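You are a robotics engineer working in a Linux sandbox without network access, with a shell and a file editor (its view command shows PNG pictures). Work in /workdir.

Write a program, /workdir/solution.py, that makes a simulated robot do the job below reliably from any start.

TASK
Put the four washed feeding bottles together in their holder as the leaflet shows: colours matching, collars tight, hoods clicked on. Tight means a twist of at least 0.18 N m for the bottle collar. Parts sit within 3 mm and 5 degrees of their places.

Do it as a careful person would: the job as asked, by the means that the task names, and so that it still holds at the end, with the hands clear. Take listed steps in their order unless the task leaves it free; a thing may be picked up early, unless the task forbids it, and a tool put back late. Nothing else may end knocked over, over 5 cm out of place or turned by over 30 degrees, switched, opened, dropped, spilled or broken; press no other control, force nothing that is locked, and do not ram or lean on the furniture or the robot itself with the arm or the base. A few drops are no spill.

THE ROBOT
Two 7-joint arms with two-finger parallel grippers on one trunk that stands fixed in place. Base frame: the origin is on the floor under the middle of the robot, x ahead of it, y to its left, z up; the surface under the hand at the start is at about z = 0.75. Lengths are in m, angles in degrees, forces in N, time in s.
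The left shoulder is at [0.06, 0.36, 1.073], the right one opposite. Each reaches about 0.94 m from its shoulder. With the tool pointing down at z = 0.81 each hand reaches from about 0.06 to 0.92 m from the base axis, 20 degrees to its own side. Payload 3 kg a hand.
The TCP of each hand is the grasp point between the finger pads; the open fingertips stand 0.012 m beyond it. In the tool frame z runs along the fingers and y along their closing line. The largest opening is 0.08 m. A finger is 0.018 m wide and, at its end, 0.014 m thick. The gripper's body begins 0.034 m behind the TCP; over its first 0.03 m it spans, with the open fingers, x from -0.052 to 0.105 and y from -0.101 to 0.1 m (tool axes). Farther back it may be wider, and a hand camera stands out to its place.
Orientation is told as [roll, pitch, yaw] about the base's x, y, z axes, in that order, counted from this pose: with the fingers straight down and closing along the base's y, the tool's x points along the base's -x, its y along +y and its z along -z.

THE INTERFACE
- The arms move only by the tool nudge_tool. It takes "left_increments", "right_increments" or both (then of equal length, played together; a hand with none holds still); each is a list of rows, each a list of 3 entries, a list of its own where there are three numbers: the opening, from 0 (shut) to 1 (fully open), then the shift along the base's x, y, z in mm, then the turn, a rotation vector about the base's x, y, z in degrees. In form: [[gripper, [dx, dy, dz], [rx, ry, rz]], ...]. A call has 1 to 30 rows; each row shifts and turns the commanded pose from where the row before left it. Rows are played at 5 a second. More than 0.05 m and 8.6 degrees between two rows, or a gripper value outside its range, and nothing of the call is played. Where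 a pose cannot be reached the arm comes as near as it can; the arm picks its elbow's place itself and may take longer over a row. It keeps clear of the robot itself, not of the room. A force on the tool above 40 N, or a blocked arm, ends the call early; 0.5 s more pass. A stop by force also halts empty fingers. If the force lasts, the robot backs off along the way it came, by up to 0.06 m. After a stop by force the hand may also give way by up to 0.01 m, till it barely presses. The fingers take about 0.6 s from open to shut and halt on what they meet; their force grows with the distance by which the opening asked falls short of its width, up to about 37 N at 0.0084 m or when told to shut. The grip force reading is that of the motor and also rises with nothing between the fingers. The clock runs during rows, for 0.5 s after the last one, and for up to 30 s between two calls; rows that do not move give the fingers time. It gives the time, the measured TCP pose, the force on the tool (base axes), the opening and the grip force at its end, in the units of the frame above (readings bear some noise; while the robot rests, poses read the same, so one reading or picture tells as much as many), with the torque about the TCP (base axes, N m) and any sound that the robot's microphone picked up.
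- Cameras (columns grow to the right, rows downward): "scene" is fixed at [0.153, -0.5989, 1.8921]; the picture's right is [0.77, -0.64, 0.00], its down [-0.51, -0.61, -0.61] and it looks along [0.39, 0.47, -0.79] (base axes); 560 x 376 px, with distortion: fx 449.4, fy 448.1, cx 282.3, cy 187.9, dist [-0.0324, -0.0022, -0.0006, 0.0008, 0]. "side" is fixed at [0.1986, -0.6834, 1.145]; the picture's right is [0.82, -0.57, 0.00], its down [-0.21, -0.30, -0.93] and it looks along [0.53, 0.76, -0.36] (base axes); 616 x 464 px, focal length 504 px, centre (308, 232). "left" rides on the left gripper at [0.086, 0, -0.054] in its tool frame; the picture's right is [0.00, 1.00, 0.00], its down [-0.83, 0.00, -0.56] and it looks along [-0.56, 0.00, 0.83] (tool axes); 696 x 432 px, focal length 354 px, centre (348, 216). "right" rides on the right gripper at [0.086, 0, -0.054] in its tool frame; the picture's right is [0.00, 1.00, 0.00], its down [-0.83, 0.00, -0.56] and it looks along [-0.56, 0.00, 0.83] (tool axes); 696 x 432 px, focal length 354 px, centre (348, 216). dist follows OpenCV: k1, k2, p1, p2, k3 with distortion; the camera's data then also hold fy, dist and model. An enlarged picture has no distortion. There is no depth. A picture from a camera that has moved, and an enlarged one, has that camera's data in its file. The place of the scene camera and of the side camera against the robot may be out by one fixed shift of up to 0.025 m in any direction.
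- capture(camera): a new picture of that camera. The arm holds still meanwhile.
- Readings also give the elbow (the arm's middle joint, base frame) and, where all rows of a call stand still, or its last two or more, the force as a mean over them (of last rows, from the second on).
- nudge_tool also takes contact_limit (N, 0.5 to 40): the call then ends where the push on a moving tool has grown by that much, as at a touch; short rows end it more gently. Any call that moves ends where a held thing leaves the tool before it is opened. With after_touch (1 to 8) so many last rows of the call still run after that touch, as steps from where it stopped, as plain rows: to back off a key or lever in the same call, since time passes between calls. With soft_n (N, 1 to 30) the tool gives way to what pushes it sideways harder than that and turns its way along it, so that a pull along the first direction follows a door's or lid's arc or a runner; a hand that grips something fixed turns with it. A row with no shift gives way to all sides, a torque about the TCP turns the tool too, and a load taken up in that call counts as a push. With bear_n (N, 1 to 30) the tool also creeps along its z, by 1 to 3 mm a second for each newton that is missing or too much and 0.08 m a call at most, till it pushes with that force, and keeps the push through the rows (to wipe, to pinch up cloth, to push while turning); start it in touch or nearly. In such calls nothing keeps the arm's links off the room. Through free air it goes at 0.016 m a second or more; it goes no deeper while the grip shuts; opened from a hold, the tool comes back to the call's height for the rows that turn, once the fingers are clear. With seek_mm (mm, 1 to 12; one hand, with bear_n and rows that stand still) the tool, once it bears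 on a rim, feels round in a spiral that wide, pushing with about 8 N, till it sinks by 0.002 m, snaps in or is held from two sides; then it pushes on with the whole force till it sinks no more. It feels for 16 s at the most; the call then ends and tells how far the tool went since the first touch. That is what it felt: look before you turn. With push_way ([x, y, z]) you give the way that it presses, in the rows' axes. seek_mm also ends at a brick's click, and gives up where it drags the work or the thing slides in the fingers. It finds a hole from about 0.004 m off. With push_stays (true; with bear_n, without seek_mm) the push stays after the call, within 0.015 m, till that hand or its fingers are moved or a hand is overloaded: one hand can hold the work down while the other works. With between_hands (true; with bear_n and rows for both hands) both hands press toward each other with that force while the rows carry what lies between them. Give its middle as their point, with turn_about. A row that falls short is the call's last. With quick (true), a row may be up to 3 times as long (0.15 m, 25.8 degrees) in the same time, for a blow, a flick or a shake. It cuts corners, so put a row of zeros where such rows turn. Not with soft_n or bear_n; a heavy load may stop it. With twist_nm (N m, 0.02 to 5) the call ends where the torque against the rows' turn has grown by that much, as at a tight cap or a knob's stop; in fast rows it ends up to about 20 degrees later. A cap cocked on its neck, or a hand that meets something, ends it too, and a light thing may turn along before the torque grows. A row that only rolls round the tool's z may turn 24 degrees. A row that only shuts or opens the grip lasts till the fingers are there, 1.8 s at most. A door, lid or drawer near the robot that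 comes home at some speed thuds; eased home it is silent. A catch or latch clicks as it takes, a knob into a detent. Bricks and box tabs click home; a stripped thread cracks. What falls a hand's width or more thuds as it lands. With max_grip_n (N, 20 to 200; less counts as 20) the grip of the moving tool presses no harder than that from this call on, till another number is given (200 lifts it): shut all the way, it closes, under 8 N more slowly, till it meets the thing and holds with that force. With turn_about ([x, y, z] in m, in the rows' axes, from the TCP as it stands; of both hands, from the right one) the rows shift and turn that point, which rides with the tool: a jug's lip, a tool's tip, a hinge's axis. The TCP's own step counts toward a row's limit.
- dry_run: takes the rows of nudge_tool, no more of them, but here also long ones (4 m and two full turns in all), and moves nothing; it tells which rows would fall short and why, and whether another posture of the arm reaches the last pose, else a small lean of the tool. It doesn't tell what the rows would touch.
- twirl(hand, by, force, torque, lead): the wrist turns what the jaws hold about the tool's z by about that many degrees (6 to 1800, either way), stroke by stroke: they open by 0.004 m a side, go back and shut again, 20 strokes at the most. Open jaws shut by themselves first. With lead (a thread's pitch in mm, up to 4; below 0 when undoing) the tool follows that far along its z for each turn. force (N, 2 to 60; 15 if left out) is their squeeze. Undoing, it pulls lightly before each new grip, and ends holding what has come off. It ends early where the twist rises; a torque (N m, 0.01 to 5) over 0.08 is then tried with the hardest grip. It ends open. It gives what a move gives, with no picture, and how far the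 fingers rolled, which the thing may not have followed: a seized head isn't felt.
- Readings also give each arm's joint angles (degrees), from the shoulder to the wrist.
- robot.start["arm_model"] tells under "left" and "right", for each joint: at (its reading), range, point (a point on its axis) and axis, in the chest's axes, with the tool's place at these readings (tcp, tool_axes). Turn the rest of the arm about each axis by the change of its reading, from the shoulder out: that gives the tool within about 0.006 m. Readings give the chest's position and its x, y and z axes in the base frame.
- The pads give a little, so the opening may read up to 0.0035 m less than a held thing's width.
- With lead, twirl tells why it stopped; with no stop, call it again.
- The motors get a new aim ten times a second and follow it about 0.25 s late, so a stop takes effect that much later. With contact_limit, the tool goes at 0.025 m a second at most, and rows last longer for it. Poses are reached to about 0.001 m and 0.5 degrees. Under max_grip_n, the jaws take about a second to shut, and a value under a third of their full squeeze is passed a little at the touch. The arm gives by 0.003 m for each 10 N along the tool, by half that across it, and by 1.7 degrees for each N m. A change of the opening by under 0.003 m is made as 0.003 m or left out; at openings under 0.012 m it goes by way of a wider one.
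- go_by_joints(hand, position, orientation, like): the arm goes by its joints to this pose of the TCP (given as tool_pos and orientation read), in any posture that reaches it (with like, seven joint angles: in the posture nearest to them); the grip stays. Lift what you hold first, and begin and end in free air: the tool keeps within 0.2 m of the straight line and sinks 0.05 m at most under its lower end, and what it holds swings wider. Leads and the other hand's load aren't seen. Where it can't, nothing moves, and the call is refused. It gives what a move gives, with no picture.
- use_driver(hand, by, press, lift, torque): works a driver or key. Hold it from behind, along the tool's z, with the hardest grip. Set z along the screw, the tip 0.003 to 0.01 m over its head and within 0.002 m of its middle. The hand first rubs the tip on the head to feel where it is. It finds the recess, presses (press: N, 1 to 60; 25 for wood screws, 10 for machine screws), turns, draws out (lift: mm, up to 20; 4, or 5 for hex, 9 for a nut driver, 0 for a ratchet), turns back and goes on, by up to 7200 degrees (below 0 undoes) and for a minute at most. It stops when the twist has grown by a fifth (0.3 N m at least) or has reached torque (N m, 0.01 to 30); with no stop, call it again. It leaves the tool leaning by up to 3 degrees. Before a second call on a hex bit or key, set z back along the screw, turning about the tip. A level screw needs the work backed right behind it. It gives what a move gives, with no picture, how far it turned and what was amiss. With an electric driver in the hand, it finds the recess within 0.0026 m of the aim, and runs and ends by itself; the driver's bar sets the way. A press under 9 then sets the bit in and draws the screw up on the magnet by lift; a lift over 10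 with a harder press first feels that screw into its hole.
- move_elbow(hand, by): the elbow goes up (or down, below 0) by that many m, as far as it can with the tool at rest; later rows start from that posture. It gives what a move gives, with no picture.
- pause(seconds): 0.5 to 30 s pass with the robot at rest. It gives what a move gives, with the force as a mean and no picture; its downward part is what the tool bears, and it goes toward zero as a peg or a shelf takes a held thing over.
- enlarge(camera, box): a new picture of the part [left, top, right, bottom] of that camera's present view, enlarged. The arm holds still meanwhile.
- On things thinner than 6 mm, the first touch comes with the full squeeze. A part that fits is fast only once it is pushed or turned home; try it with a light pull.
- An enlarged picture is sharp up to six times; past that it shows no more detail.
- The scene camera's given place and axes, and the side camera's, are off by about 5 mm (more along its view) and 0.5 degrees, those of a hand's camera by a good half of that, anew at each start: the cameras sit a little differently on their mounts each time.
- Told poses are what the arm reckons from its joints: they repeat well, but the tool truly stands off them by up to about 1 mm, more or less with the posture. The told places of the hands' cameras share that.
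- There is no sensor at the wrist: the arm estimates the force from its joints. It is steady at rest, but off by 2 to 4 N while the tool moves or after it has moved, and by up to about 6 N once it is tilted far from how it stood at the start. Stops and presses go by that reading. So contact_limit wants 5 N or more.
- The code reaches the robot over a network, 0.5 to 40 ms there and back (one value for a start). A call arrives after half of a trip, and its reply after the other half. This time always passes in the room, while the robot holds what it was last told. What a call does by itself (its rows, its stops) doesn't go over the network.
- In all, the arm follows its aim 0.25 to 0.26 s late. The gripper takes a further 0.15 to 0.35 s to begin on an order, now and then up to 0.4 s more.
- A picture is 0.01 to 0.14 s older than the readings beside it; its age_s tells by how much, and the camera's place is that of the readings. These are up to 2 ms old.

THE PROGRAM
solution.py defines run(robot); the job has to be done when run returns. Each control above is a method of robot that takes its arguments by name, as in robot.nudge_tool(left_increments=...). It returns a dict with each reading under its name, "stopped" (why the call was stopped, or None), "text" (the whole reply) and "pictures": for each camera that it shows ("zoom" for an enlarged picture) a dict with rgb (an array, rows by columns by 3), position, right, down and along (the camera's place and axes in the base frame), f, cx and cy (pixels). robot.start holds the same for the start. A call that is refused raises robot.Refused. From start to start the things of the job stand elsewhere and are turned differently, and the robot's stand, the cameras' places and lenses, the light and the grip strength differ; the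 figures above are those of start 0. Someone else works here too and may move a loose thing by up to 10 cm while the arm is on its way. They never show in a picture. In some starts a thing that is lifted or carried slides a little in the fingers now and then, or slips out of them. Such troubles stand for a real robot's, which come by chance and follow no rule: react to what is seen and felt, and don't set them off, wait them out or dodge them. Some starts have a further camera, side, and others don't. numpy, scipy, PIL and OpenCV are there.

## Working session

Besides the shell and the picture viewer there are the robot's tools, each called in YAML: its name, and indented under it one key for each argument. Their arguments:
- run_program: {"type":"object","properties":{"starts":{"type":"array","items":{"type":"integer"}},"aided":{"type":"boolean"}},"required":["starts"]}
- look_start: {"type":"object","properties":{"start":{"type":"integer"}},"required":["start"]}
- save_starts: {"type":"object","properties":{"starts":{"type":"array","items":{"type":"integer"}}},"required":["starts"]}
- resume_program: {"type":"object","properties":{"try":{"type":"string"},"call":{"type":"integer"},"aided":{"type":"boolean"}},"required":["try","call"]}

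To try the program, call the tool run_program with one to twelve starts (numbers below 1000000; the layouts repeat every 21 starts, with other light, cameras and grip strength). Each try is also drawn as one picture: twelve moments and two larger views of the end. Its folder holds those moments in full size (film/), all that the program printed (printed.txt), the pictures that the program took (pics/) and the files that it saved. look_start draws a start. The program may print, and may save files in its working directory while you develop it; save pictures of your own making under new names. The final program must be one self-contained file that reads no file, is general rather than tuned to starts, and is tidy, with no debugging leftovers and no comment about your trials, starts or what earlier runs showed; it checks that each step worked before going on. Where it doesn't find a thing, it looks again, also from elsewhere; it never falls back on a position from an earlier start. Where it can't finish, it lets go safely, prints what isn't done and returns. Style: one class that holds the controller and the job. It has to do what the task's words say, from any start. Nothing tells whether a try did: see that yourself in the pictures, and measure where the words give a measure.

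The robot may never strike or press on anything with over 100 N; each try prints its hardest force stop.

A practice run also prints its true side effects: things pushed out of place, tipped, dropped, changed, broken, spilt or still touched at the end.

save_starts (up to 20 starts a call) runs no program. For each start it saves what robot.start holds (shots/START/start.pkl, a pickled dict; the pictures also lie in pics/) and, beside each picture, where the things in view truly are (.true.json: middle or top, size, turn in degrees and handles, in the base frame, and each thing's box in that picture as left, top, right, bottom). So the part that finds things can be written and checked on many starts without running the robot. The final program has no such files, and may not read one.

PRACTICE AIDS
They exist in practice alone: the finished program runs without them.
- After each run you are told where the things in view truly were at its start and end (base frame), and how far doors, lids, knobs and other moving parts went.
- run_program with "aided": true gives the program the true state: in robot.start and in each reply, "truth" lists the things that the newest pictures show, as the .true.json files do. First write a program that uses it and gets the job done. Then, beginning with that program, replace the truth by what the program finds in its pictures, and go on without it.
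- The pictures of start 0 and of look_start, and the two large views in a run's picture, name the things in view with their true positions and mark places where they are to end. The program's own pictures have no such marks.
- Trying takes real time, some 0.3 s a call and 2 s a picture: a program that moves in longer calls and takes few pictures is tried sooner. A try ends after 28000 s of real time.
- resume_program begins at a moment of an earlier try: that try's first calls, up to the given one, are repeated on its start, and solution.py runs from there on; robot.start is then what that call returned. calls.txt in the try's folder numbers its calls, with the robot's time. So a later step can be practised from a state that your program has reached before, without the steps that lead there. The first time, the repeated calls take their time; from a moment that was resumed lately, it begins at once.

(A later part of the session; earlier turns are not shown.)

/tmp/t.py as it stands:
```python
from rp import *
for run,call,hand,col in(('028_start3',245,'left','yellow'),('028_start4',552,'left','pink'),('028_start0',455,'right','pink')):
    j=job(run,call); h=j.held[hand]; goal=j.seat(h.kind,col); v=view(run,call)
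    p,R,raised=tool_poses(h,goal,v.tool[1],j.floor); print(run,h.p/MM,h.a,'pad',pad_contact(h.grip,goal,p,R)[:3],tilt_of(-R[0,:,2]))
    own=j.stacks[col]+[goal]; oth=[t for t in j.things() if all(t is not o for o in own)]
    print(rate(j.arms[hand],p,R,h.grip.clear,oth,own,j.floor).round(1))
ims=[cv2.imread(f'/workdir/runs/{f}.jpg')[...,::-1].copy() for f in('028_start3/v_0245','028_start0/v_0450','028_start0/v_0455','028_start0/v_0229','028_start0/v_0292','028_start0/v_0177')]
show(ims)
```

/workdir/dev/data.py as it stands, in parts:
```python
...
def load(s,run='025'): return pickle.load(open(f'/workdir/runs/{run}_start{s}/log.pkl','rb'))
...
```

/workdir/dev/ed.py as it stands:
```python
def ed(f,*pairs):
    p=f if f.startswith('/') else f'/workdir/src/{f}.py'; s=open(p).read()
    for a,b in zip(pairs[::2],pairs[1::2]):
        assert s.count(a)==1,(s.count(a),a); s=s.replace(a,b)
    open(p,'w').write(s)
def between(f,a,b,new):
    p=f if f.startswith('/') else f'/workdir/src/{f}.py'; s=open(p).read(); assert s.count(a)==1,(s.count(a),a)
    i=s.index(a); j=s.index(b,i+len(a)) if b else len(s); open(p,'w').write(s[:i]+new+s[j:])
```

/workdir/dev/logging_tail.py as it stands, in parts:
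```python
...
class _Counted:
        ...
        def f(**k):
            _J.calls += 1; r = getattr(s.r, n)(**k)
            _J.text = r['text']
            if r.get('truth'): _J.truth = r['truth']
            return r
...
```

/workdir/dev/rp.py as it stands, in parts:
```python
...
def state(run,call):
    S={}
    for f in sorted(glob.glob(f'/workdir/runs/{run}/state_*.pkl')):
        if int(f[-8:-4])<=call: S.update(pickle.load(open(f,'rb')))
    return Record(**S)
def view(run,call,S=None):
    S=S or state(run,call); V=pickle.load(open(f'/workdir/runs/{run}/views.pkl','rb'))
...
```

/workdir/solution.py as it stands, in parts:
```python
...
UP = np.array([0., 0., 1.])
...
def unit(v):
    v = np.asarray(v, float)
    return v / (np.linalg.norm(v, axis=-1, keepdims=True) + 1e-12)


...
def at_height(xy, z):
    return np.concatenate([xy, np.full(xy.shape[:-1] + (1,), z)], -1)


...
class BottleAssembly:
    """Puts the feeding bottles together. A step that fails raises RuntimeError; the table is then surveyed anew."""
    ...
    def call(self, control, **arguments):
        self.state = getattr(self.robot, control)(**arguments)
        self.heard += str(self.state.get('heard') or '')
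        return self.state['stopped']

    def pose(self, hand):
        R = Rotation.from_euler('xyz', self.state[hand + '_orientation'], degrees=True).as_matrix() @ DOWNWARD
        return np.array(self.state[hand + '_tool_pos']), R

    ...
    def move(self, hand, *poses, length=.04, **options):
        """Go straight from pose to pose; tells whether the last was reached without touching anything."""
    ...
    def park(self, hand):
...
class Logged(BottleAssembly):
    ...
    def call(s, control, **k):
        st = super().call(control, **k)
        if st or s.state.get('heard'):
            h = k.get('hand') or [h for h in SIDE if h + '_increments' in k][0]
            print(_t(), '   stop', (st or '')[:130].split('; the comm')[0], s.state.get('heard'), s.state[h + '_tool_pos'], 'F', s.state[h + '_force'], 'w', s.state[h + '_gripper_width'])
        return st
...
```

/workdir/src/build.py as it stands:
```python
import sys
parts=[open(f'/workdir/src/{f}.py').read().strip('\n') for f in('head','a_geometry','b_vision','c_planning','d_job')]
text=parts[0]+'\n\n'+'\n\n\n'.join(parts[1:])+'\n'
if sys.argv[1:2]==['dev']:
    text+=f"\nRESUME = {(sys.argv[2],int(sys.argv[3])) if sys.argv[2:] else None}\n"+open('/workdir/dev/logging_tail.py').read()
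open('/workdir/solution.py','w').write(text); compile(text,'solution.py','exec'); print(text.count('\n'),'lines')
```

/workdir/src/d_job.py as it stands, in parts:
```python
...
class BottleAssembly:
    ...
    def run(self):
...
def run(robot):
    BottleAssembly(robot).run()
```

View /tmp/a.png

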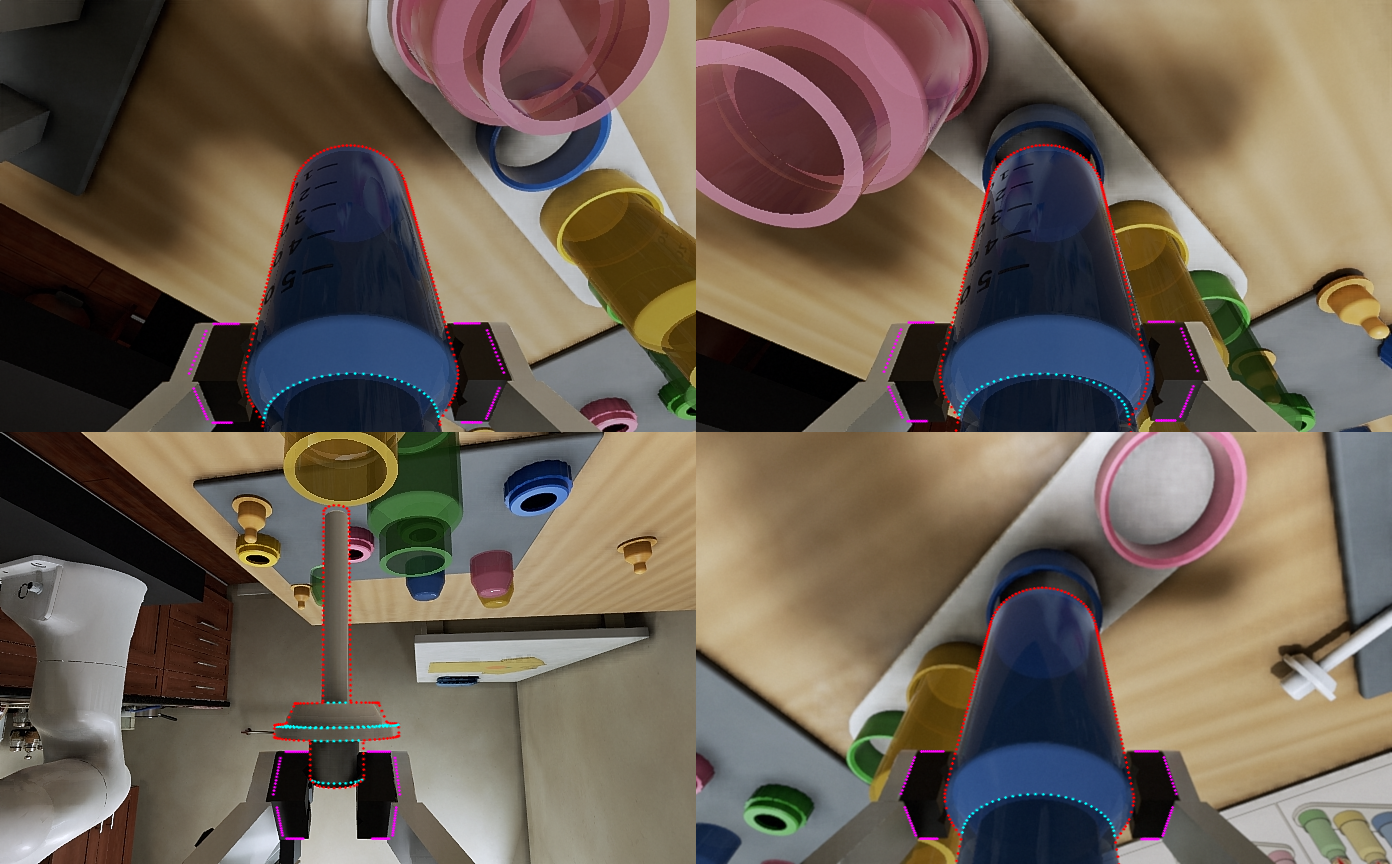

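```bash
cd /workdir && sed -i 's|^exec python3|rm -f /tmp/a.png; exec python3|' py && cat > /tmp/e.py <<'EOF'
from ed import *
ed('/workdir/dev/rp.py',"    return Record(**S)\n","""    if 'floor' not in S:
        F=[f for f in sorted(glob.glob(f'/workdir/runs/{run}/floor_*.pkl')) if int(f[-8:-4])<=call]
        S['floor']=pickle.load(open(F[-1],'rb')) if F else pickle.load(open(f"/tmp/scene{105+int(run.split('start')[1])%21}.pkl",'rb'))[3]
    return Record(**S)
""")
EOF
./py /tmp/e.py; ./py /tmp/t.py
```

```text
028_start3 [61.8451 -0.0589 61.8413] [-0.7013  0.0016 -0.7128] pad [0.004 0.004 0.004] 44.53344193045005
[1.2 1.4 1.5 1.5 1.3 1.4 inf inf inf inf inf inf inf inf inf inf inf inf inf 1.3 1.2 3.5 inf inf]
028_start4 [-76.0128   0.4215  39.2585] [ 0.885  -0.0033 -0.4656] pad [0.004 0.004 0.004] 62.25313754129954
[1.3 1.3 1.4 1.4 inf inf inf inf 1.5 1.5 1.4 inf inf 3.3 inf inf inf inf inf inf 1.5 1.2 1.2 1.2]
028_start0 [17.7012 -0.0586 16.3155] [-0.6974  0.002  -0.7167] pad [0.003 0.003 0.003] 44.21674270214367
[1.1 1.7 inf inf 1.2 inf inf inf inf inf inf inf inf inf inf inf inf inf inf inf inf inf inf inf]
```

View /tmp/a.png

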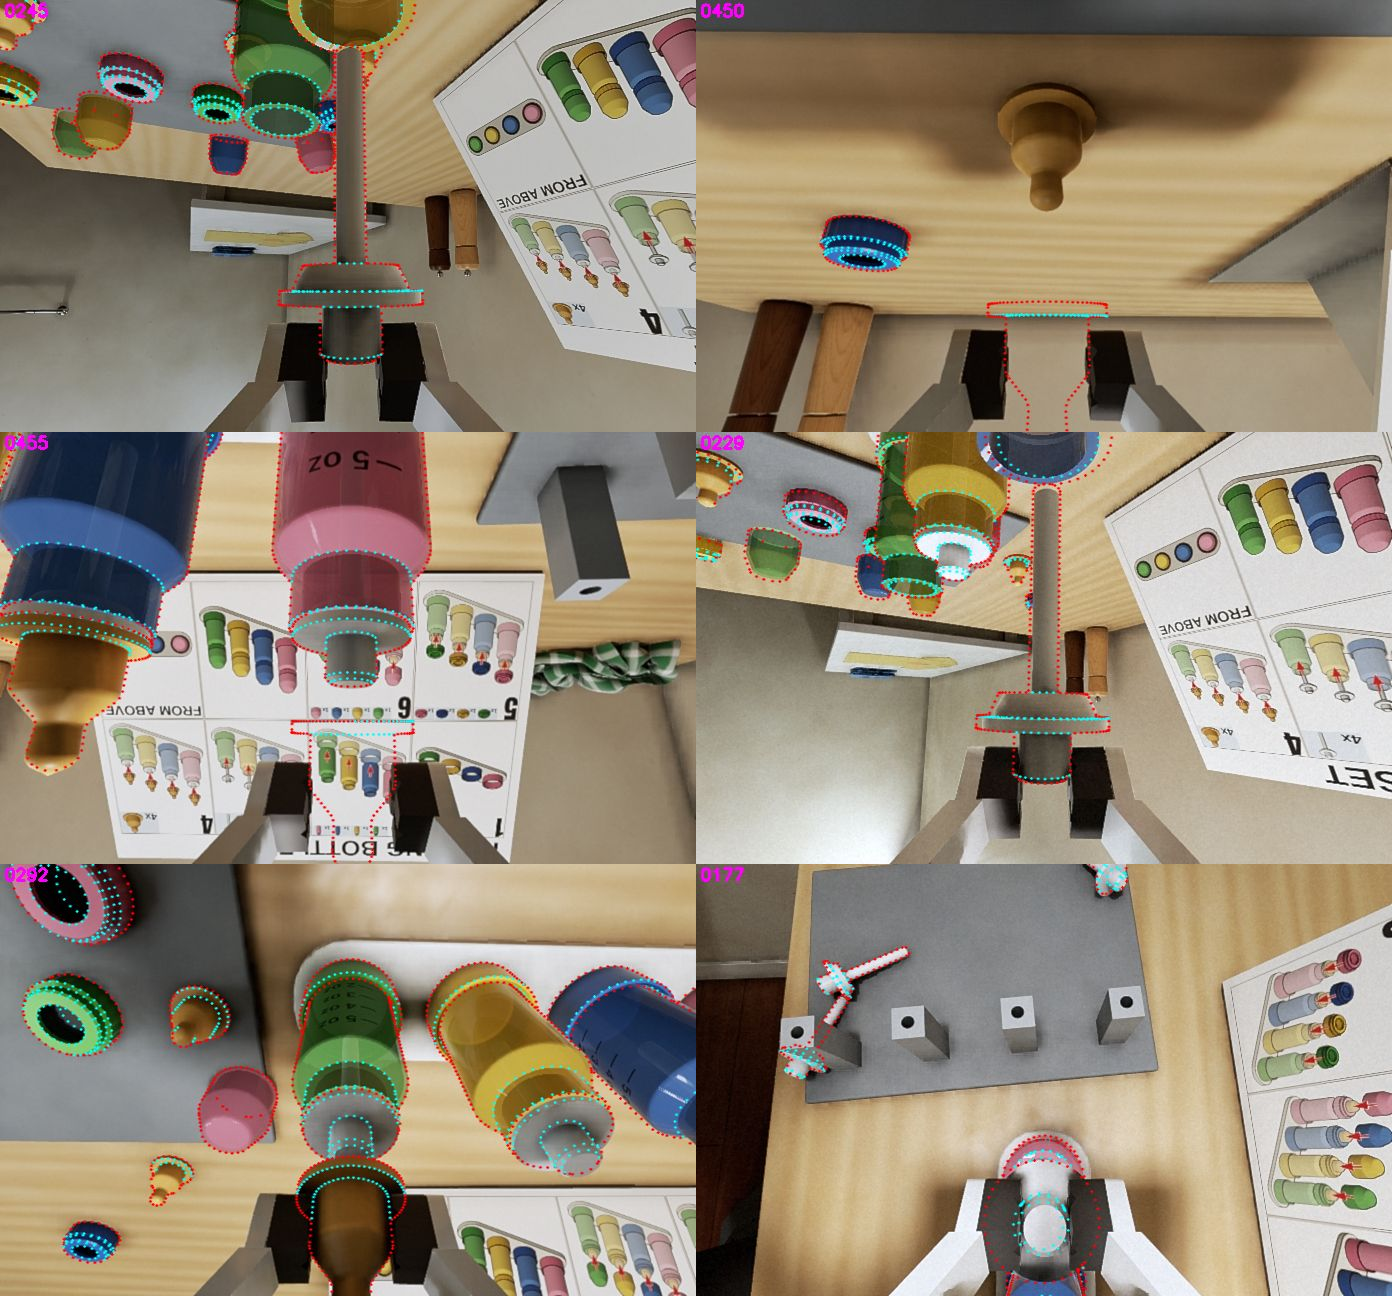

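```bash
cd /workdir && grep -l teat dev/e*.py; for f in $(grep -l "teat" runs/0[01]*/solution.py runs/02[0-4]*/solution.py); do d=$(dirname $f); echo "$d $(wc -l < $d/printed.txt)"; done; for f in $(grep -l teat dev/e*.py | tail -3); do echo "## $f"; cat $f | cut -c1-220; done
```

```text
dev/e1.py
dev/e10.py
dev/e12.py
dev/e13.py
dev/e16.py
dev/e18.py
dev/e2.py
dev/e5.py
dev/e6.py
dev/e7.py
dev/e8.py
dev/e9.py
runs/005_start0 8
runs/006_start0 0
runs/007_start0 29
runs/008_start0 22
runs/009_start0 22
runs/010_start0 24
runs/011_start0 24
runs/012_start0 13
runs/013_start0 19
runs/014_start0 19
runs/015_start0 25
runs/016_start0 30
runs/017_start0 11
runs/018_start0 14
runs/019_start0 13
runs/020_start0 53
runs/021_start0 35
runs/022_start0 34
runs/023_start0 40
## dev/e7.py
def st(x,h,tag,b):
    T=x.r.capture(camera='side')['truth']; o=[]
    for nm in('collar','feeding','teat','holder'):
        t=min([t for t in T if nm in t['name']],key=lambda t:np.linalg.norm(np.array(t['centre'][:2])-b[:2])); o.append((t['centre'],t['yaw']) if nm in('holder','collar') else t['yaw'])
    x.show(h,tag); print('      ',*o)
def main(x):
    h='right'; b=np.array([.669,.0185,.760]); x.g[h]=0; side=x.pic('side')
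    x.grip(h,.75); x.move(h,[.669,.0186,.89],rpy(0,0,90)); x.move(h,[.669,.0186,.881],rpy(0,0,90),fine=True); x.grip(h,0)
    for i in range(8):
        x.call('nudge_tool',right_increments=[[0,[0,0,0],[0,0,0]]]*2+[[0,[0,0,0],[0,0,-3]]]*8+[[0,[0,0,0],[0,0,0]]]*2,twist_nm=.4,bear_n=10 if i<5 else 20); st(x,h,'turn',b)
    x.zoom('side',b+[0,0,.12],6,'collar',side)
    x.rel(h,[0,0,.008]); st(x,h,'pull',b); print(x.truth('feeding')[-1]); x.rel(h,[0,0,-.004])
## dev/e8.py
def st(x,h,tag,b):
    T=x.r.capture(camera='side')['truth']; o=[]
    for nm in('feeding','tube','teat','holder'):
        t=min([t for t in T if nm in t['name']],key=lambda t:np.linalg.norm(np.array(t['centre'][:2])-b[:2])); o.append((t['centre'],t['yaw']) if nm in('holder','collar') else t['yaw'])
    x.show(h,tag); print('      ',*o)
def pick(x,h,kind,p,hz,R,g,shut=0,**k):
    x.move(h,np.r_[p[:2],.98],R,g=g); x.move(h,np.array(p)+[0,0,.09],R,fine=True)
    p,_=see(x,h,kind,p,z=2,R=14); p[2]=.758
    x.move(h,p+[0,0,hz+.03],R,fine=True); x.move(h,p+[0,0,hz],R,fine=True,step=.01)
    pt,at=totool(x,h,p,UP)
    x.grip(h,shut,**k); x.show(h,'gripped'); x.rel(h,[0,0,.2]); x.show(h,'lifted')
    inhand(x,h,kind,pt,at); print(pt,at); return pt,at
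def main(x):
    h='right'; b=np.array([.669,.0185,.760]); side=x.pic('side'); R=rpy(0,0,0)
    pt,at=pick(x,h,'collar',[.6755,-.1627,.758],.016,R,.8)
    R=rpy(0,0,90)
    x.move(h,b+[0,0,.17]-R@pt,R,fine=True)
    b,_=see(x,h,'bottle',b,R=3); b[2]=.76
    x.move(h,b+[0,0,.125]-R@pt,R,fine=True,step=.01); x.show(h,'above')
    down(x,h,30,6,tag='seat')
    x.zoom('side',b+[0,0,.12],6,'collar',side)
    for i in range(8):
        x.call('nudge_tool',right_increments=[[0,[0,0,0],[0,0,0]]]*2+[[0,[0,0,0],[0,0,-3]]]*8+[[0,[0,0,0],[0,0,0]]]*2,twist_nm=.4,bear_n=6); st(x,h,'turn',b)
    x.zoom('side',b+[0,0,.12],6,'collar',side)
## dev/e9.py
def st(x,h,tag,b):
    T=x.r.capture(camera='side')['truth']; o=[]
    for nm in('feeding','tube','teat','holder'):
        t=min([t for t in T if nm in t['name']],key=lambda t:np.linalg.norm(np.array(t['centre'][:2])-b[:2])); o.append((t['centre'],t['yaw']) if nm in('holder','collar') else t['yaw'])
    x.show(h,tag); print('      ',*o)
def pick(x,h,kind,p,hz,R,g,shut=0,**k):
    x.move(h,np.r_[p[:2],.98],R,g=g); x.move(h,np.array(p)+[0,0,.09],R,fine=True)
    p,_=see(x,h,kind,p,z=2,R=14); p[2]=.758
    x.move(h,p+[0,0,hz+.03],R,fine=True); x.move(h,p+[0,0,hz],R,fine=True,step=.01)
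    pt,at=totool(x,h,p,UP)
    x.grip(h,shut,**k); x.show(h,'gripped'); x.rel(h,[0,0,.2]); x.show(h,'lifted')
    inhand(x,h,kind,pt,at); print(pt,at); return pt,at
def main(x):
    h='right'; b=np.array([.670,.0187,.760]); side=x.pic('side'); x.g[h]=0
    for k in range(3):
        x.grip(h,.75); x.rel(h,[0,0,.02]); x.move(h,[.670,.0187,.93],rpy(0,0,0))
        c,_=see(x,h,'collar',b+[0,0,.104],z=2,R=4)
        x.move(h,[.670,.0187,.90],rpy(0,0,90))
        x.move(h,[c[0],c[1],.8815],rpy(0,0,90),fine=True); x.grip(h,0); x.show(h,'grip')
        for i in range(4):
            x.call('nudge_tool',right_increments=[[0,[0,0,0],[0,0,0]]]*2+[[0,[0,0,0],[0,0,-4]]]*12+[[0,[0,0,0],[0,0,0]]]*2,twist_nm=.4,bear_n=6); st(x,h,'turn',b)
    x.zoom('side',b+[0,0,.12],6,'collar',side)
```

```bash
cd /workdir && grep -n "teat" dev/e1[0-8].py dev/e[56].py | cut -c1-210 | head -20; for r in 007 008 020 021 022 023; do echo "# $r"; cut -c1-190 runs/${r}_start0/printed.txt | head -24; done
```

```text
dev/e10.py:3:    for nm in('feeding','tube','teat','holder'):
dev/e10.py:15:    return [min([t for t in T if nm in t['name']],key=lambda t:np.linalg.norm(np.array(t['centre'][:2])-b[:2]))['yaw'] for nm in('feeding','tube','teat')]
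dev/e12.py:3:    return [min([t for t in T if nm in t['name']],key=lambda t:np.linalg.norm(np.array(t['centre'][:2])-b[:2]))['yaw'] for nm in('feeding','teat')]
dev/e13.py:3:    return [min([t for t in T if nm in t['name']],key=lambda t:np.linalg.norm(np.array(t['centre'][:2])-b[:2]))['yaw'] for nm in('feeding','teat')]
dev/e16.py:7:    p,_=see(x,h,'teat',p,z=2,R=6); p[2]=.758
dev/e16.py:11:    x.grip(h,.3); x.grip(h,.1); x.show(h); x.rel(h,[0,0,.2]); x.show(h,'lifted'); inhand(x,h,'teat',np.array([0,0,.036]),-UP)
dev/e16.py:15:        x.move(h,np.r_[b[:2]+[off,0],.96],R,fine=True); tr(x,'teat',b); tr(x,'tube',b)
dev/e16.py:17:        r=x.call('nudge_tool',right_increments=[[g,[0,0,-1],[0,0,0]]]*16+[[g,[0,0,0],[0,0,0]]]*2,contact_limit=6); x.show(h,'down %.4f'%off); tr(x,'teat',b)
dev/e16.py:19:        x.grip(h,op); x.rel(h,[0,0,.04]); tr(x,'teat',b)
dev/e18.py:29:        for nm,yaw in((('tube',180),('feeding',90),('holder',0)) if s>0 else (('hood',180),('collar',90),('teat',0))):
dev/e5.py:11:    pt,at=pick(x,h,'teat',[.533,-.115,.758],.0165,R,.6,.021/.08)
dev/e5.py:15:    down(x,h,24,6,tag='seat'); tr(x,'teat',b)
dev/e5.py:16:    down(x,h,4,15,step=1,tag='press'); tr(x,'teat',b)
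dev/e5.py:17:    x.zoom('side',b+[0,0,.12],6,'teat',side)
dev/e5.py:18:    x.grip(h,.5); x.rel(h,[0,0,.07]); tr(x,'teat',b)
dev/e5.py:19:    t,_=see(x,h,'teat',b+[0,0,.115],z=2,R=3)
dev/e6.py:3:    for nm in('collar','feeding','teat','holder'):
# 007
  see ring  [0.6688 0.0179 0.7485] [0. 0. 1.] tilt 0.0 q 0.81
  see bottle  [0.5662 0.517  0.7589] [0. 0. 1.] tilt 0.0 q 0.74
at bottle 23.2 left [0.5662, 0.5166, 0.8409] [0.1, 0.3, 0.0] F [0.1, -0.6, -1.8] T [-0.03, 0.0, -0.02] w 0.08 0.1  
gripped 25.2 left [0.5663, 0.5167, 0.8407] [0.1, 0.3, 0.0] F [-0.1, -0.4, -2.4] T [-0.04, -0.02, 0.01] w 0.0493 37.1  
lifted 26.5 left [0.5659, 0.5166, 0.9804] [0.1, 0.2, 0.0] F [0.7, -2.5, -0.8] T [0.22, 0.18, 0.01] w 0.0493 36.8  
  see bottle  held [0.5657 0.5165 0.8992] [-0.0091 -0.0047  0.9999] tilt 0.6 q 0.53
   in tool [ 0.0729 -0.1746 80.9213] [ 0.0108 -0.0029 -0.9999]
  see bottle  held [0.6686 0.0181 0.7921] [-0.0114 -0.0007  0.9999] tilt 0.7 q 0.51
   in tool [ 0.0472  0.0752 80.8844] [ 0.0079 -0.0024 -1.    ]
  see ring  [0.6686 0.0181 0.7497] [0. 0. 1.] tilt 0.0 q 0.38
above ring 38.4 left [0.6692, 0.0181, 0.8697] [0.2, 0.1, 0.0] F [0.9, -1.6, 0.8] T [0.14, 0.11, -0.02] w 0.0493 36.9  
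enter 40.3 left [0.669, 0.0177, 0.8548] [0.2, 0.1, 0.0] F [-0.7, -0.9, 0.7] T [0.12, -0.11, 0.05] w 0.0493 36.9  
in 42.8 left [0.6693, 0.0178, 0.8424] [0.2, 0.2, 0.0] F [2.0, -0.5, 2.4] T [0.11, 0.23, 0.02] w 0.0493 37.0 stopped in row 10 (left hand): the force on the tool changed by as much as was ask
  truth feeding bottle [0.669, 0.017, 0.816] -90.0 0
press 45.4 left [0.6698, 0.0174, 0.8421] [0.4, 0.0, 0.1] F [-5.4, 3.3, 22.7] T [0.35, 0.31, 0.04] w 0.0493 36.5  
  truth feeding bottle [0.67, 0.017, 0.816] -90.0 1
  truth bottle holder [0.67, 0.135, 0.767] -91.0 0
relax 46.1 left [0.6699, 0.0179, 0.8421] [0.0, 0.0, 0.0] F [-0.6, 1.4, 16.2] T [0.22, 0.26, 0.01] w 0.0493 36.9  
twist 47.9 left [0.6699, 0.0179, 0.8422] [0.2, 0.1, -7.3] F [-2.4, 2.4, 16.2] T [0.46, 0.11, 0.12] w 0.0493 36.9  
  truth feeding bottle [0.67, 0.017, 0.816] -97.0 1
  truth bottle holder [0.67, 0.134, 0.767] -91.0 0
twist 50.1 left [0.6697, 0.0177, 0.8421] [0.2, -0.4, -15.6] F [-2.2, 0.9, 15.7] T [0.3, -0.1, 0.16] w 0.0493 37.2  
  truth feeding bottle [0.67, 0.017, 0.816] -105.0 1
  truth bottle holder [0.671, 0.134, 0.767] -91.0 0
# 008
 64.1 left [0.4498, 0.5712, 0.8791] [0.3, 33.1, 100.7] F [-0.8, -0.8, 0.8] T [0.03, -0.06, -0.08] w 0.0644 0.0  
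 66.8 left [0.4557, 0.5397, 0.8302] [-0.2, 32.8, 100.5] F [-2.7, 1.1, -0.1] T [-0.34, -0.41, 0.08] w 0.0322 0.0  
  see tube  [0.4773 0.4275 0.7624] [-0.1831  0.9608  0.2082] tilt 78.0 q 0.69
at 73.5 left [0.4622, 0.5086, 0.7799] [0.2, 33.1, 100.8] F [-0.9, 0.1, 1.3] T [-0.05, -0.12, 0.02] w 0.0322 0.0  
[0.0595 0.0002 0.0597] [-0.7056  0.0023 -0.7086]
gripped 75.0 left [0.462, 0.5088, 0.7799] [-0.1, 32.9, 100.7] F [-0.5, -0.2, 1.0] T [-0.07, -0.1, 0.03] w 0.0129 37.0  
  see tube  held [0.4789 0.4276 0.7621] [-0.1904  0.9585  0.2124] tilt 77.7 q 0.54
   in tool [59.8897 -1.4037 60.0035] [-0.705   0.0079 -0.7091]
lifted 77.7 left [0.4614, 0.5083, 0.9794] [0.0, 32.9, 100.7] F [-0.7, 0.5, -1.8] T [-0.2, -0.05, -0.13] w 0.0129 37.2  
  see tube  held [0.4784 0.4271 0.9624] [-0.1899  0.9602  0.2051] tilt 78.2 q 0.52
   in tool [60.3018 -1.6267 59.8392] [-0.7103  0.0071 -0.7038]
above 86.3 left [0.671, 0.0198, 0.9701] [0.2, -45.3, -0.1] F [-0.4, -2.2, 2.3] T [0.18, -0.03, 0.39] w 0.0129 37.5  
  see tube  held [0.6731 0.0195 0.8855] [-0.0236  0.0023  0.9997] tilt 1.4 q 0.51
   in tool [58.8374 -0.4948 61.0143] [-0.6952  0.0048 -0.7188]
  see bottle  [0.668  0.0218 0.7583] [0. 0. 1.] tilt 0.0 q 0.07
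plug above 91.6 left [0.6679, 0.021, 0.8991] [0.4, -43.5, -0.1] F [-0.9, -1.5, 0.4] T [-0.04, -0.22, 0.23] w 0.0129 37.1  
seat 94.8 left [0.6681, 0.0208, 0.8903] [0.3, -43.7, -0.1] F [-1.4, -2.1, 1.0] T [0.08, -0.26, 0.28] w 0.0129 36.6 stopped in row 13 (left hand): the force on the tool changed by as much as 
  truth vent tube [0.669, 0.02, 0.848] 109.0 1
press 96.0 left [0.6684, 0.0206, 0.89] [0.1, -44.0, 0.0] F [-1.6, -3.4, 5.8] T [0.09, -0.4, 0.32] w 0.0129 37.4  
  truth vent tube [0.669, 0.02, 0.847] 109.0 1
  truth vent tube [0.669, 0.019, 0.847] 109.0 0
  see tube  [0.6678 0.0186 0.8048] [-0.0152  0.0044  0.9999] tilt 0.9 q 0.59
# 020
open 331.7 [0.6711, 0.0181, 0.8817] [-0.1, 0.2, -179.3] F [-0.3, -0.7, -0.3] T [-0.11, -0.01, 0.13] w 0.0599 0.0 
 331.7 [0.6681, 0.0189, 0.8121] [1.0, 87.3, -178.9] F [0.2, -1.5, 1.1] T [-0.2, -0.02, 0.52] w 0.0485 36.4 
[81.0, 120.0]
shut 333.7 [0.6711, 0.0183, 0.8817] [-0.1, 0.2, -179.3] F [-0.4, -0.8, -0.6] T [-0.08, -0.01, 0.13] w 0.0482 37.0 
 333.7 [0.6681, 0.0188, 0.8121] [0.4, 87.3, -179.6] F [0.1, -2.1, 1.3] T [-0.17, 0.01, 0.49] w 0.0485 36.2 
undo 335.2 -178.2 -0.37 L 1.07 None []
undo 336.8 -176.1 -0.17 L 0.89 None []
undo 338.3 -174.0 -0.24 L 0.99 None []
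undo 339.8 -172.1 -0.45 L 1.13 None []
undo 341.3 -170.5 -0.62 L 1.3 None []
undo 342.8 -168.8 -0.77 L 1.42 None []
undo 344.3 -166.9 -0.81 L 1.5 None []
undo 345.9 -164.8 -0.66 L 1.49 None []
undo 347.4 -162.6 -0.7 L 1.41 None []
undo 348.9 -160.4 -0.74 L 1.32 None []
undo 350.4 -158.5 -0.63 L 1.23 None []
undo 351.9 -156.3 -0.54 L 1.15 None []
undo 353.4 -154.0 -0.51 L 1.14 None []
undo 355.0 -151.9 -0.37 L 1.02 None []
[81.0, 122.0]
fast 356.1 -153.8 -0.08 L 0.55 stopped in row 4 (right hand): the torque grew by the amount asked; the commanded pose is now the measured one ['stopped in row 4 (right hand): the torque grew
 357.2 [0.671, 0.0186, 0.8817] [0.0, -0.1, -153.9] F [-1.4, -0.3, -1.9] T [0.0, 0.01, -0.07] w 0.0481 36.2 
 357.2 [0.668, 0.0191, 0.8121] [-0.1, 87.2, 178.9] F [-1.0, -1.7, 1.9] T [-0.16, -0.1, 0.59] w 0.0485 36.5 
again 358.2 -154.5 0.12 L 0.45 stopped in row 3 (right hand): the torque grew by the amount asked; the commanded pose is now the measured one ['stopped in row 3 (right hand): the torque grew
# 021
unload 430.4 [0.6718, 0.0183, 0.8955] [0.0, 0.0, -0.3] F [-2.1, 0.0, 0.9] T [0.08, -0.37, -0.08] w 0.0486 37.0 
  truth feeding bottle [0.672, 0.019, 0.816] 78.0 0
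pull 433.3 [0.6719, 0.0184, 0.9047] [0.0, 0.0, -0.3] F [-2.0, 1.1, 0.3] T [-0.3, -0.04, 0.09] w 0.0486 37.0 
  truth feeding bottle [0.672, 0.019, 0.816] 78.0 0
clock: 433.3
left_tool_pos: [0.45, 0.3, 1.0495]
left_orientation: [0.2, 0.0, -0.1]
left_force: [0.8, -2.6, 0.6]
left_mean force: [0.81, -2.6, 0.66]
left_torque: [0.14, 0.07, -0.19]
left_gripper_width: 0.0645
left_grasp_force: 0.1
left_joint angles: [-0.4, -25.8, 8.8, 148.0, 4.3, 57.7, 5.2]
left_elbow: [-0.0042, 0.3469, 1.3932]
right_tool_pos: [0.6719, 0.0184, 0.9047]
right_orientation: [0.0, 0.0, -0.3]
right_force: [-2.0, 1.1, 0.3]
right_mean force: [-2.05, 1.05, 0.26]
right_torque: [-0.3, -0.04, 0.09]
right_gripper_width: 0.0486
right_grasp_force: 37.0
right_joint angles: [40.4, 41.0, -11.2, 83.7, 8.8, 56.1, 27.3]
right_elbow: [0.2749, -0.1979, 1.258]
right joints allow a turn about the tool's z of: [100.0, -260.0]
# 022
grip 459.4 [0.672, 0.0191, 0.8961] [0.0, 0.0, 0.2] F [-0.1, 0.3, -0.5] T [-0.03, 0.07, 0.08] w 0.0486 37.2 
pull0 461.5 [0.6717, 0.0189, 0.9073] [0.0, 0.0, 0.2] F [-0.5, 0.3, -0.9] T [0.01, -0.02, 0.07] w 0.0486 36.6 
  truth feeding bottle [0.672, 0.019, 0.816] 78.0 0
down 463.5 [0.6723, 0.019, 0.8963] [0.0, 0.0, 0.2] F [-1.2, 1.4, 0.7] T [-0.25, -0.13, 0.11] w 0.0486 36.8 ['stopped in row 8 (right hand): the force on the tool changed by as much as was as
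F16 466.5 [0.6732, 0.0197, 0.8955] [0.1, -0.2, 0.2] F [-5.7, 0.0, 15.7] T [-0.35, -0.08, 0.13] w 0.0486 37.1 
['stopped', 'text', 'clock', 'chest position', 'chest axes', 'truth', 'pictures']
ease 468.6 [0.6722, 0.0186, 0.8961] [0.0, 0.0, 0.2] F [-2.1, 2.0, 0.6] T [-0.26, -0.17, 0.13] w 0.0486 36.8 
pull 470.7 [0.6723, 0.0188, 0.9074] [0.0, 0.0, 0.2] F [0.7, 1.2, -1.0] T [-0.15, 0.09, 0.09] w 0.0486 37.2 
  truth feeding bottle [0.673, 0.019, 0.816] 78.0 0
down 473.1 [0.6728, 0.0193, 0.896] [0.0, 0.0, 0.2] F [-1.3, 2.0, -0.7] T [-0.28, -0.08, 0.13] w 0.0486 37.0 ['stopped in row 10 (right hand): the force on the tool changed by as much as was 
F20 476.1 [0.673, 0.0195, 0.8948] [0.1, -0.2, 0.2] F [-4.9, -0.5, 19.8] T [-0.45, 0.21, 0.1] w 0.0486 37.3 ['heard: snap']
['stopped', 'text', 'clock', 'chest position', 'chest axes', 'heard', 'truth', 'pictures']
ease 478.2 [0.6725, 0.0192, 0.8949] [0.0, 0.0, 0.2] F [-0.3, 2.0, 0.1] T [-0.25, -0.03, 0.08] w 0.0486 37.6 
pull 480.3 [0.672, 0.0189, 0.9064] [0.0, 0.0, 0.2] F [-1.0, -1.1, -2.4] T [-0.01, -0.07, 0.05] w 0.0486 36.9 
  truth feeding bottle [0.672, 0.018, 0.828] 78.0 0
down 482.6 [0.6724, 0.0191, 0.8947] [0.0, 0.0, 0.2] F [0.1, -1.3, 0.1] T [-0.04, 0.05, 0.12] w 0.0486 37.0 ['stopped in row 9 (right hand): the force on the tool changed by as much as was as
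F24 485.5 [0.6737, 0.0198, 0.8947] [0.0, -0.2, 0.1] F [-6.9, -4.9, 23.7] T [-0.25, 0.14, 0.09] w 0.0486 37.0 
['stopped', 'text', 'clock', 'chest position', 'chest axes', 'truth', 'pictures']
ease 487.6 [0.6725, 0.0185, 0.895] [0.0, -0.1, 0.2] F [-0.1, -0.9, 0.4] T [0.13, -0.18, 0.05] w 0.0486 36.7 
pull 489.8 [0.6726, 0.0187, 0.9067] [0.0, 0.0, 0.2] F [-3.5, -0.5, -1.6] T [-0.04, -0.43, 0.03] w 0.0486 37.5 
  truth feeding bottle [0.672, 0.018, 0.828] 78.0 1
down 491.9 [0.6728, 0.0189, 0.895] [0.0, 0.0, 0.2] F [-3.8, 2.3, 0.8] T [-0.29, -0.38, 0.09] w 0.0486 37.5 ['stopped in row 8 (right hand): the force on the tool changed by as much as was as
F28 494.8 [0.6739, 0.0198, 0.8947] [0.0, -0.5, 0.1] F [-7.5, -2.9, 26.8] T [-0.25, -0.15, 0.04] w 0.0486 37.2 
['stopped', 'text', 'clock', 'chest position', 'chest axes', 'truth', 'pictures']
# 023
[0.5002, 0.2994, 0.9994] [0.4493, -0.3498, 0.9996]
[0.669 0.019 0.76 ]
  see teat  [ 0.5323 -0.1145  0.7605] [0. 0. 1.] tilt 0.0 q 0.74
nipple 12 114.6 [0.5323, -0.1144, 0.7938] [0.4, 0.3, 0.2] F [-0.5, -1.3, 0.5] T [0.04, 0.07, 0.0] w 0.013 3.6 
nipple 9 116.1 [0.5323, -0.1144, 0.7937] [0.3, 0.3, 0.2] F [-0.5, -1.4, 0.4] T [0.05, 0.06, -0.01] w 0.0114 10.0 
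nipple 6 117.6 [0.5323, -0.1144, 0.7937] [0.3, 0.3, 0.2] F [-0.5, -1.3, 0.2] T [0.04, 0.06, -0.01] w 0.0104 20.3 
nipple 3 118.8 [0.5323, -0.1144, 0.7937] [0.3, 0.3, 0.2] F [-0.5, -1.4, 0.4] T [0.05, 0.06, 0.0] w 0.0099 26.7 
 121.3 [0.5321, -0.1135, 0.7948] [0.3, 0.4, 0.2] F [-0.3, -1.2, 0.5] T [0.14, 0.0, 0.07] w 0.0101 9.1 ['stops so far: 1, the hardest at 40 N', 'stopped in row 1 (right hand): the force on th
lifted 122.8 [0.5326, -0.1138, 0.9949] [0.4, 0.2, 0.2] F [0.2, 1.3, -3.5] T [-0.18, -0.05, 0.15] w 0.0099 7.6 ['stops so far: 1, the hardest at 40 N']
  see teat  held [ 0.5338 -0.1112  0.9583] [ 0.0245 -0.0788  0.9966] tilt 4.7 q 0.27
   in tool [-1.4247  2.2733 36.4754] [-0.019  -0.0737 -0.9971]
  truth rubber teat [0.67, 0.019, 0.941] -69.0 0
  truth vent tube [0.669, 0.019, 0.847] 109.0 0
down 0.0000 133.6 [0.6694, 0.0195, 0.9226] [-0.1, -0.4, 0.1] F [-1.8, 0.9, 3.0] T [-0.19, -0.22, 0.2] w 0.0097 6.6 ['stops so far: 1, the hardest at 40 N', 'stopped in row 9 (right hand): th
  truth rubber teat [0.67, 0.019, 0.904] -69.0 0
  truth rubber teat [0.669, 0.019, 0.894] -72.0 0
regrip 141.2 [0.6693, 0.0193, 0.911] [0.2, 0.0, 0.1] F [-2.4, 0.1, -2.3] T [0.02, -0.25, 0.0] w 0.0109 12.8 ['stops so far: 1, the hardest at 40 N']
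  truth rubber teat [0.671, 0.019, 0.942] -72.0 0
  truth vent tube [0.671, 0.019, 0.887] 108.0 0
down 0.0025 150.4 [0.672, 0.0193, 0.92] [0.1, 0.2, -0.2] F [-1.8, -2.4, 0.5] T [0.17, -0.12, 0.09] w 0.0108 12.8 ['stops so far: 1, the hardest at 40 N', 'stopped in row 12 (right hand): the
  truth rubber teat [0.672, 0.019, 0.902] -72.0 1
  truth rubber teat [0.669, 0.018, 0.894] -73.0 0
regrip 158.1 [0.6689, 0.019, 0.8926] [0.3, -0.3, 0.1] F [-0.8, -1.7, 1.1] T [0.17, -0.09, 0.09] w 0.0231 1.6 ['stops so far: 1, the hardest at 40 N', 'stopped in row 3 (right hand): the held
  truth rubber teat [0.67, 0.019, 0.961] -73.0 0
```

```bash
cd /workdir && cat dev/e16.py | cut -c1-230; sed -n '24,40p' runs/023_start0/printed.txt | cut -c1-150; head -14 runs/009_start0/printed.txt | cut -c1-170;  grep -n "regrip\|teat" runs/009_start0/printed.txt | tail -5 | cut -c1-170
```

```text
def main(x):
    h='right'; b=np.array([.670,.0187,.760]); side=x.pic('side'); print(x.st['left_tool_pos'],x.st['right_tool_pos'])
    x.move('left',[.45,.3,1.05],rpy(0,0,0)); R=rpy(0,0,0)
    t=[t for t in x.truth('tube') if t['centre'][2]>.84][0]; b[:2]=t['centre'][:2]; print(b)
    p=np.array([.533,-.115,.758])
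    x.move(h,np.r_[p[:2],.98],R,g=.5); x.move(h,p+[0,0,.09],R,fine=True)
    p,_=see(x,h,'teat',p,z=2,R=6); p[2]=.758
    x.move(h,p+[0,0,.036],R,fine=True,step=.01)
    for w in(12,9,6,3): x.grip(h,w/80); x.show(h,'nipple %d'%w)
    x.zoom('side',p+[0,0,.02],6,'nip',side)
    x.grip(h,.3); x.grip(h,.1); x.show(h); x.rel(h,[0,0,.2]); x.show(h,'lifted'); inhand(x,h,'teat',np.array([0,0,.036]),-UP)
    for off,hz,g,op in((0,.036,.1,.3),(.0025,.036,.1,.3),(0,.0175,.29,.45),(.0025,.0175,.29,.45),(.004,.0175,.29,.45)):
        if off or hz<.03:
            x.move(h,np.r_[b[:2],.95],R,g=op); x.move(h,np.r_[b[:2],.875+hz],R,fine=True); x.grip(h,g); x.show(h,'regrip'); x.rel(h,[0,0,.04])
        x.move(h,np.r_[b[:2]+[off,0],.96],R,fine=True); tr(x,'teat',b); tr(x,'tube',b)
        x.move(h,np.r_[b[:2]+[off,0],.875+hz+.016],R,fine=True)
        r=x.call('nudge_tool',right_increments=[[g,[0,0,-1],[0,0,0]]]*16+[[g,[0,0,0],[0,0,0]]]*2,contact_limit=6); x.show(h,'down %.4f'%off); tr(x,'teat',b)
        x.zoom('side',b+[0,0,.12],6,'down',side)
        x.grip(h,op); x.rel(h,[0,0,.04]); tr(x,'teat',b)
  truth rubber teat [0.67, 0.019, 0.961] -73.0 0
  truth vent tube [0.669, 0.018, 0.847] 108.0 0
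down 0.0000 168.5 [0.6694, 0.019, 0.8925] [-0.1, 0.0, 0.1] F [0.7, -0.4, 1.0] T [-0.08, 0.12, 0.04] w 0.0233 1.9 ['stops so far: 1, the hardest at 40 
  truth rubber teat [0.67, 0.019, 0.894] -73.0 0
  truth rubber teat [0.67, 0.019, 0.894] -73.0 0
regrip 176.0 [0.6696, 0.0189, 0.893] [0.1, -0.1, 0.1] F [-0.3, -0.5, -0.5] T [-0.05, 0.16, 0.09] w 0.0237 1.0 ['stops so far: 1, the hardest at 40 N']
  truth rubber teat [0.671, 0.019, 0.961] -74.0 0
  truth vent tube [0.67, 0.019, 0.847] 108.0 0
down 0.0025 186.4 [0.6713, 0.0193, 0.8931] [0.1, 0.0, 0.1] F [-1.1, 0.9, 1.5] T [-0.02, -0.01, 0.01] w 0.0241 2.7 ['stops so far: 1, the hardest at 40
  truth rubber teat [0.671, 0.019, 0.894] -75.0 1
  truth rubber teat [0.67, 0.019, 0.894] -75.0 0
regrip 193.7 [0.6684, 0.0194, 0.8929] [-0.2, 0.0, -0.2] F [-0.9, 0.1, 0.1] T [-0.03, -0.08, -0.01] w 0.0237 2.0 ['stops so far: 1, the hardest at 40 N
  truth rubber teat [0.675, 0.019, 0.96] -75.0 0
  truth vent tube [0.67, 0.019, 0.847] 109.0 0
down 0.0040 202.3 [0.6735, 0.0194, 0.9037] [0.0, 0.3, 0.1] F [-0.6, 0.4, 1.0] T [-0.17, 0.02, 0.0] w 0.0237 2.0 ['stops so far: 1, the hardest at 40 N
  truth rubber teat [0.676, 0.019, 0.905] -75.0 9
  truth rubber teat [0.675, -0.088, 0.777] -90.0 0
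  see teat  [ 0.5323 -0.1147  0.7606] [0. 0. 1.] tilt 0.0 q 0.74
gripped 117.6 [0.5321, -0.1144, 0.7793] [0.0, -0.3, 0.0] F [-1.8, 1.3, 3.2] T [-0.2, -0.13, -0.02] w 0.016 37.4 
lifted 119.3 [0.5313, -0.1147, 0.9785] [0.0, 0.1, 0.0] F [-3.0, 0.8, -2.2] T [-0.11, -0.23, 0.07] w 0.016 36.8 
  see teat  held [ 0.5274 -0.1145  0.9582] [0.1646 0.045  0.9853] tilt 9.8 q 0.21
   in tool [ 3.8893  0.1266 20.1491] [-0.1629  0.045  -0.9856]
  see bottle  [0.6687 0.0187 0.7625] [0. 0. 1.] tilt 0.0 q 0.33
above 127.4 [0.673, 0.0185, 0.9116] [0.0, -0.3, 0.0] F [0.5, 0.0, -1.2] T [-0.01, 0.05, 0.09] w 0.0159 36.8 
seat 128.7 [0.6734, 0.0188, 0.9097] [0.0, -0.3, 0.0] F [1.2, -0.5, 0.8] T [-0.06, 0.13, 0.12] w 0.0159 37.0 ['stopped in row 4 (right hand): the force on the tool changed
  truth rubber teat [0.674, 0.019, 0.907] -73.0 1
press 130.1 [0.6732, 0.0185, 0.9096] [0.2, -0.5, 0.0] F [0.4, 1.0, 7.3] T [-0.1, 0.12, 0.03] w 0.0159 37.3 
  truth rubber teat [0.674, 0.018, 0.907] -73.0 1
  truth rubber teat [0.675, -0.088, 0.777] -90.0 0
  see teat  [0.6687 0.0182 0.8715] [0. 0. 1.] tilt 0.0 q 0.27
  see collar  [ 0.6056 -0.1333  0.7585] [0. 0. 1.] tilt 0.0 q 0.63
4:  see teat  held [ 0.5274 -0.1145  0.9582] [0.1646 0.045  0.9853] tilt 9.8 q 0.21
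9:  truth rubber teat [0.674, 0.019, 0.907] -73.0 1
11:  truth rubber teat [0.674, 0.018, 0.907] -73.0 1
12:  truth rubber teat [0.675, -0.088, 0.777] -90.0 0
13:  see teat  [0.6687 0.0182 0.8715] [0. 0. 1.] tilt 0.0 q 0.27
```

```bash
cd /workdir && python3 src/build.py && cat >> solution.py <<'EOF'

def run(robot):
    import pickle
    j=BottleAssembly(robot); V=pickle.load(open('/workdir/runs/028_start6/views.pkl','rb'))
    def sw(h):
        e=np.array(j.state[h+'_elbow']); p,R=j.pose(h); s=j.arms[h].point[1]; w=p-.21*R[:,2]; u=unit(w-s); up=unit(UP-u*(u@UP))
        return np.degrees(np.arctan2((e-s)@np.cross(up,u),(e-s)@up))
    def log(t,h): print(t,h[0],np.round(j.state[h+'_tool_pos'],2),np.round(j.state[h+'_orientation']).astype(int),np.round(j.state[h+'_joint angles']).astype(int),np.round(j.state[h+'_elbow'],2),f'{sw(h):.0f}',j.state['stopped'] or '')
    j.park('right'); last=None
    for c,(h,(p,R),o) in V.items():
        if c>334: break
        if h!='left':
            if last is not None:
                try: j.park('left')
                except RuntimeError as e: print(e)
                log('park','left'); last=None
            continue
        p=at_height(p[:2],max(p[2],1.0))
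        if last is not None and np.linalg.norm(last-p)<.03: continue
        last=p; j.move(h,(p,R),contact_limit=None) if 0 else j.move(h,(p,R)); log(c,h)
    try: j.park('left')
    except RuntimeError as e: print(e)
    log('park','left')
    r=j.call('move_elbow',hand='left',by=.3); log('elbow','left'); print([l for l in j.state['text'].split('\n') if not l.startswith(('left','right','chest'))])
EOF
```

```text
1617 lines
```

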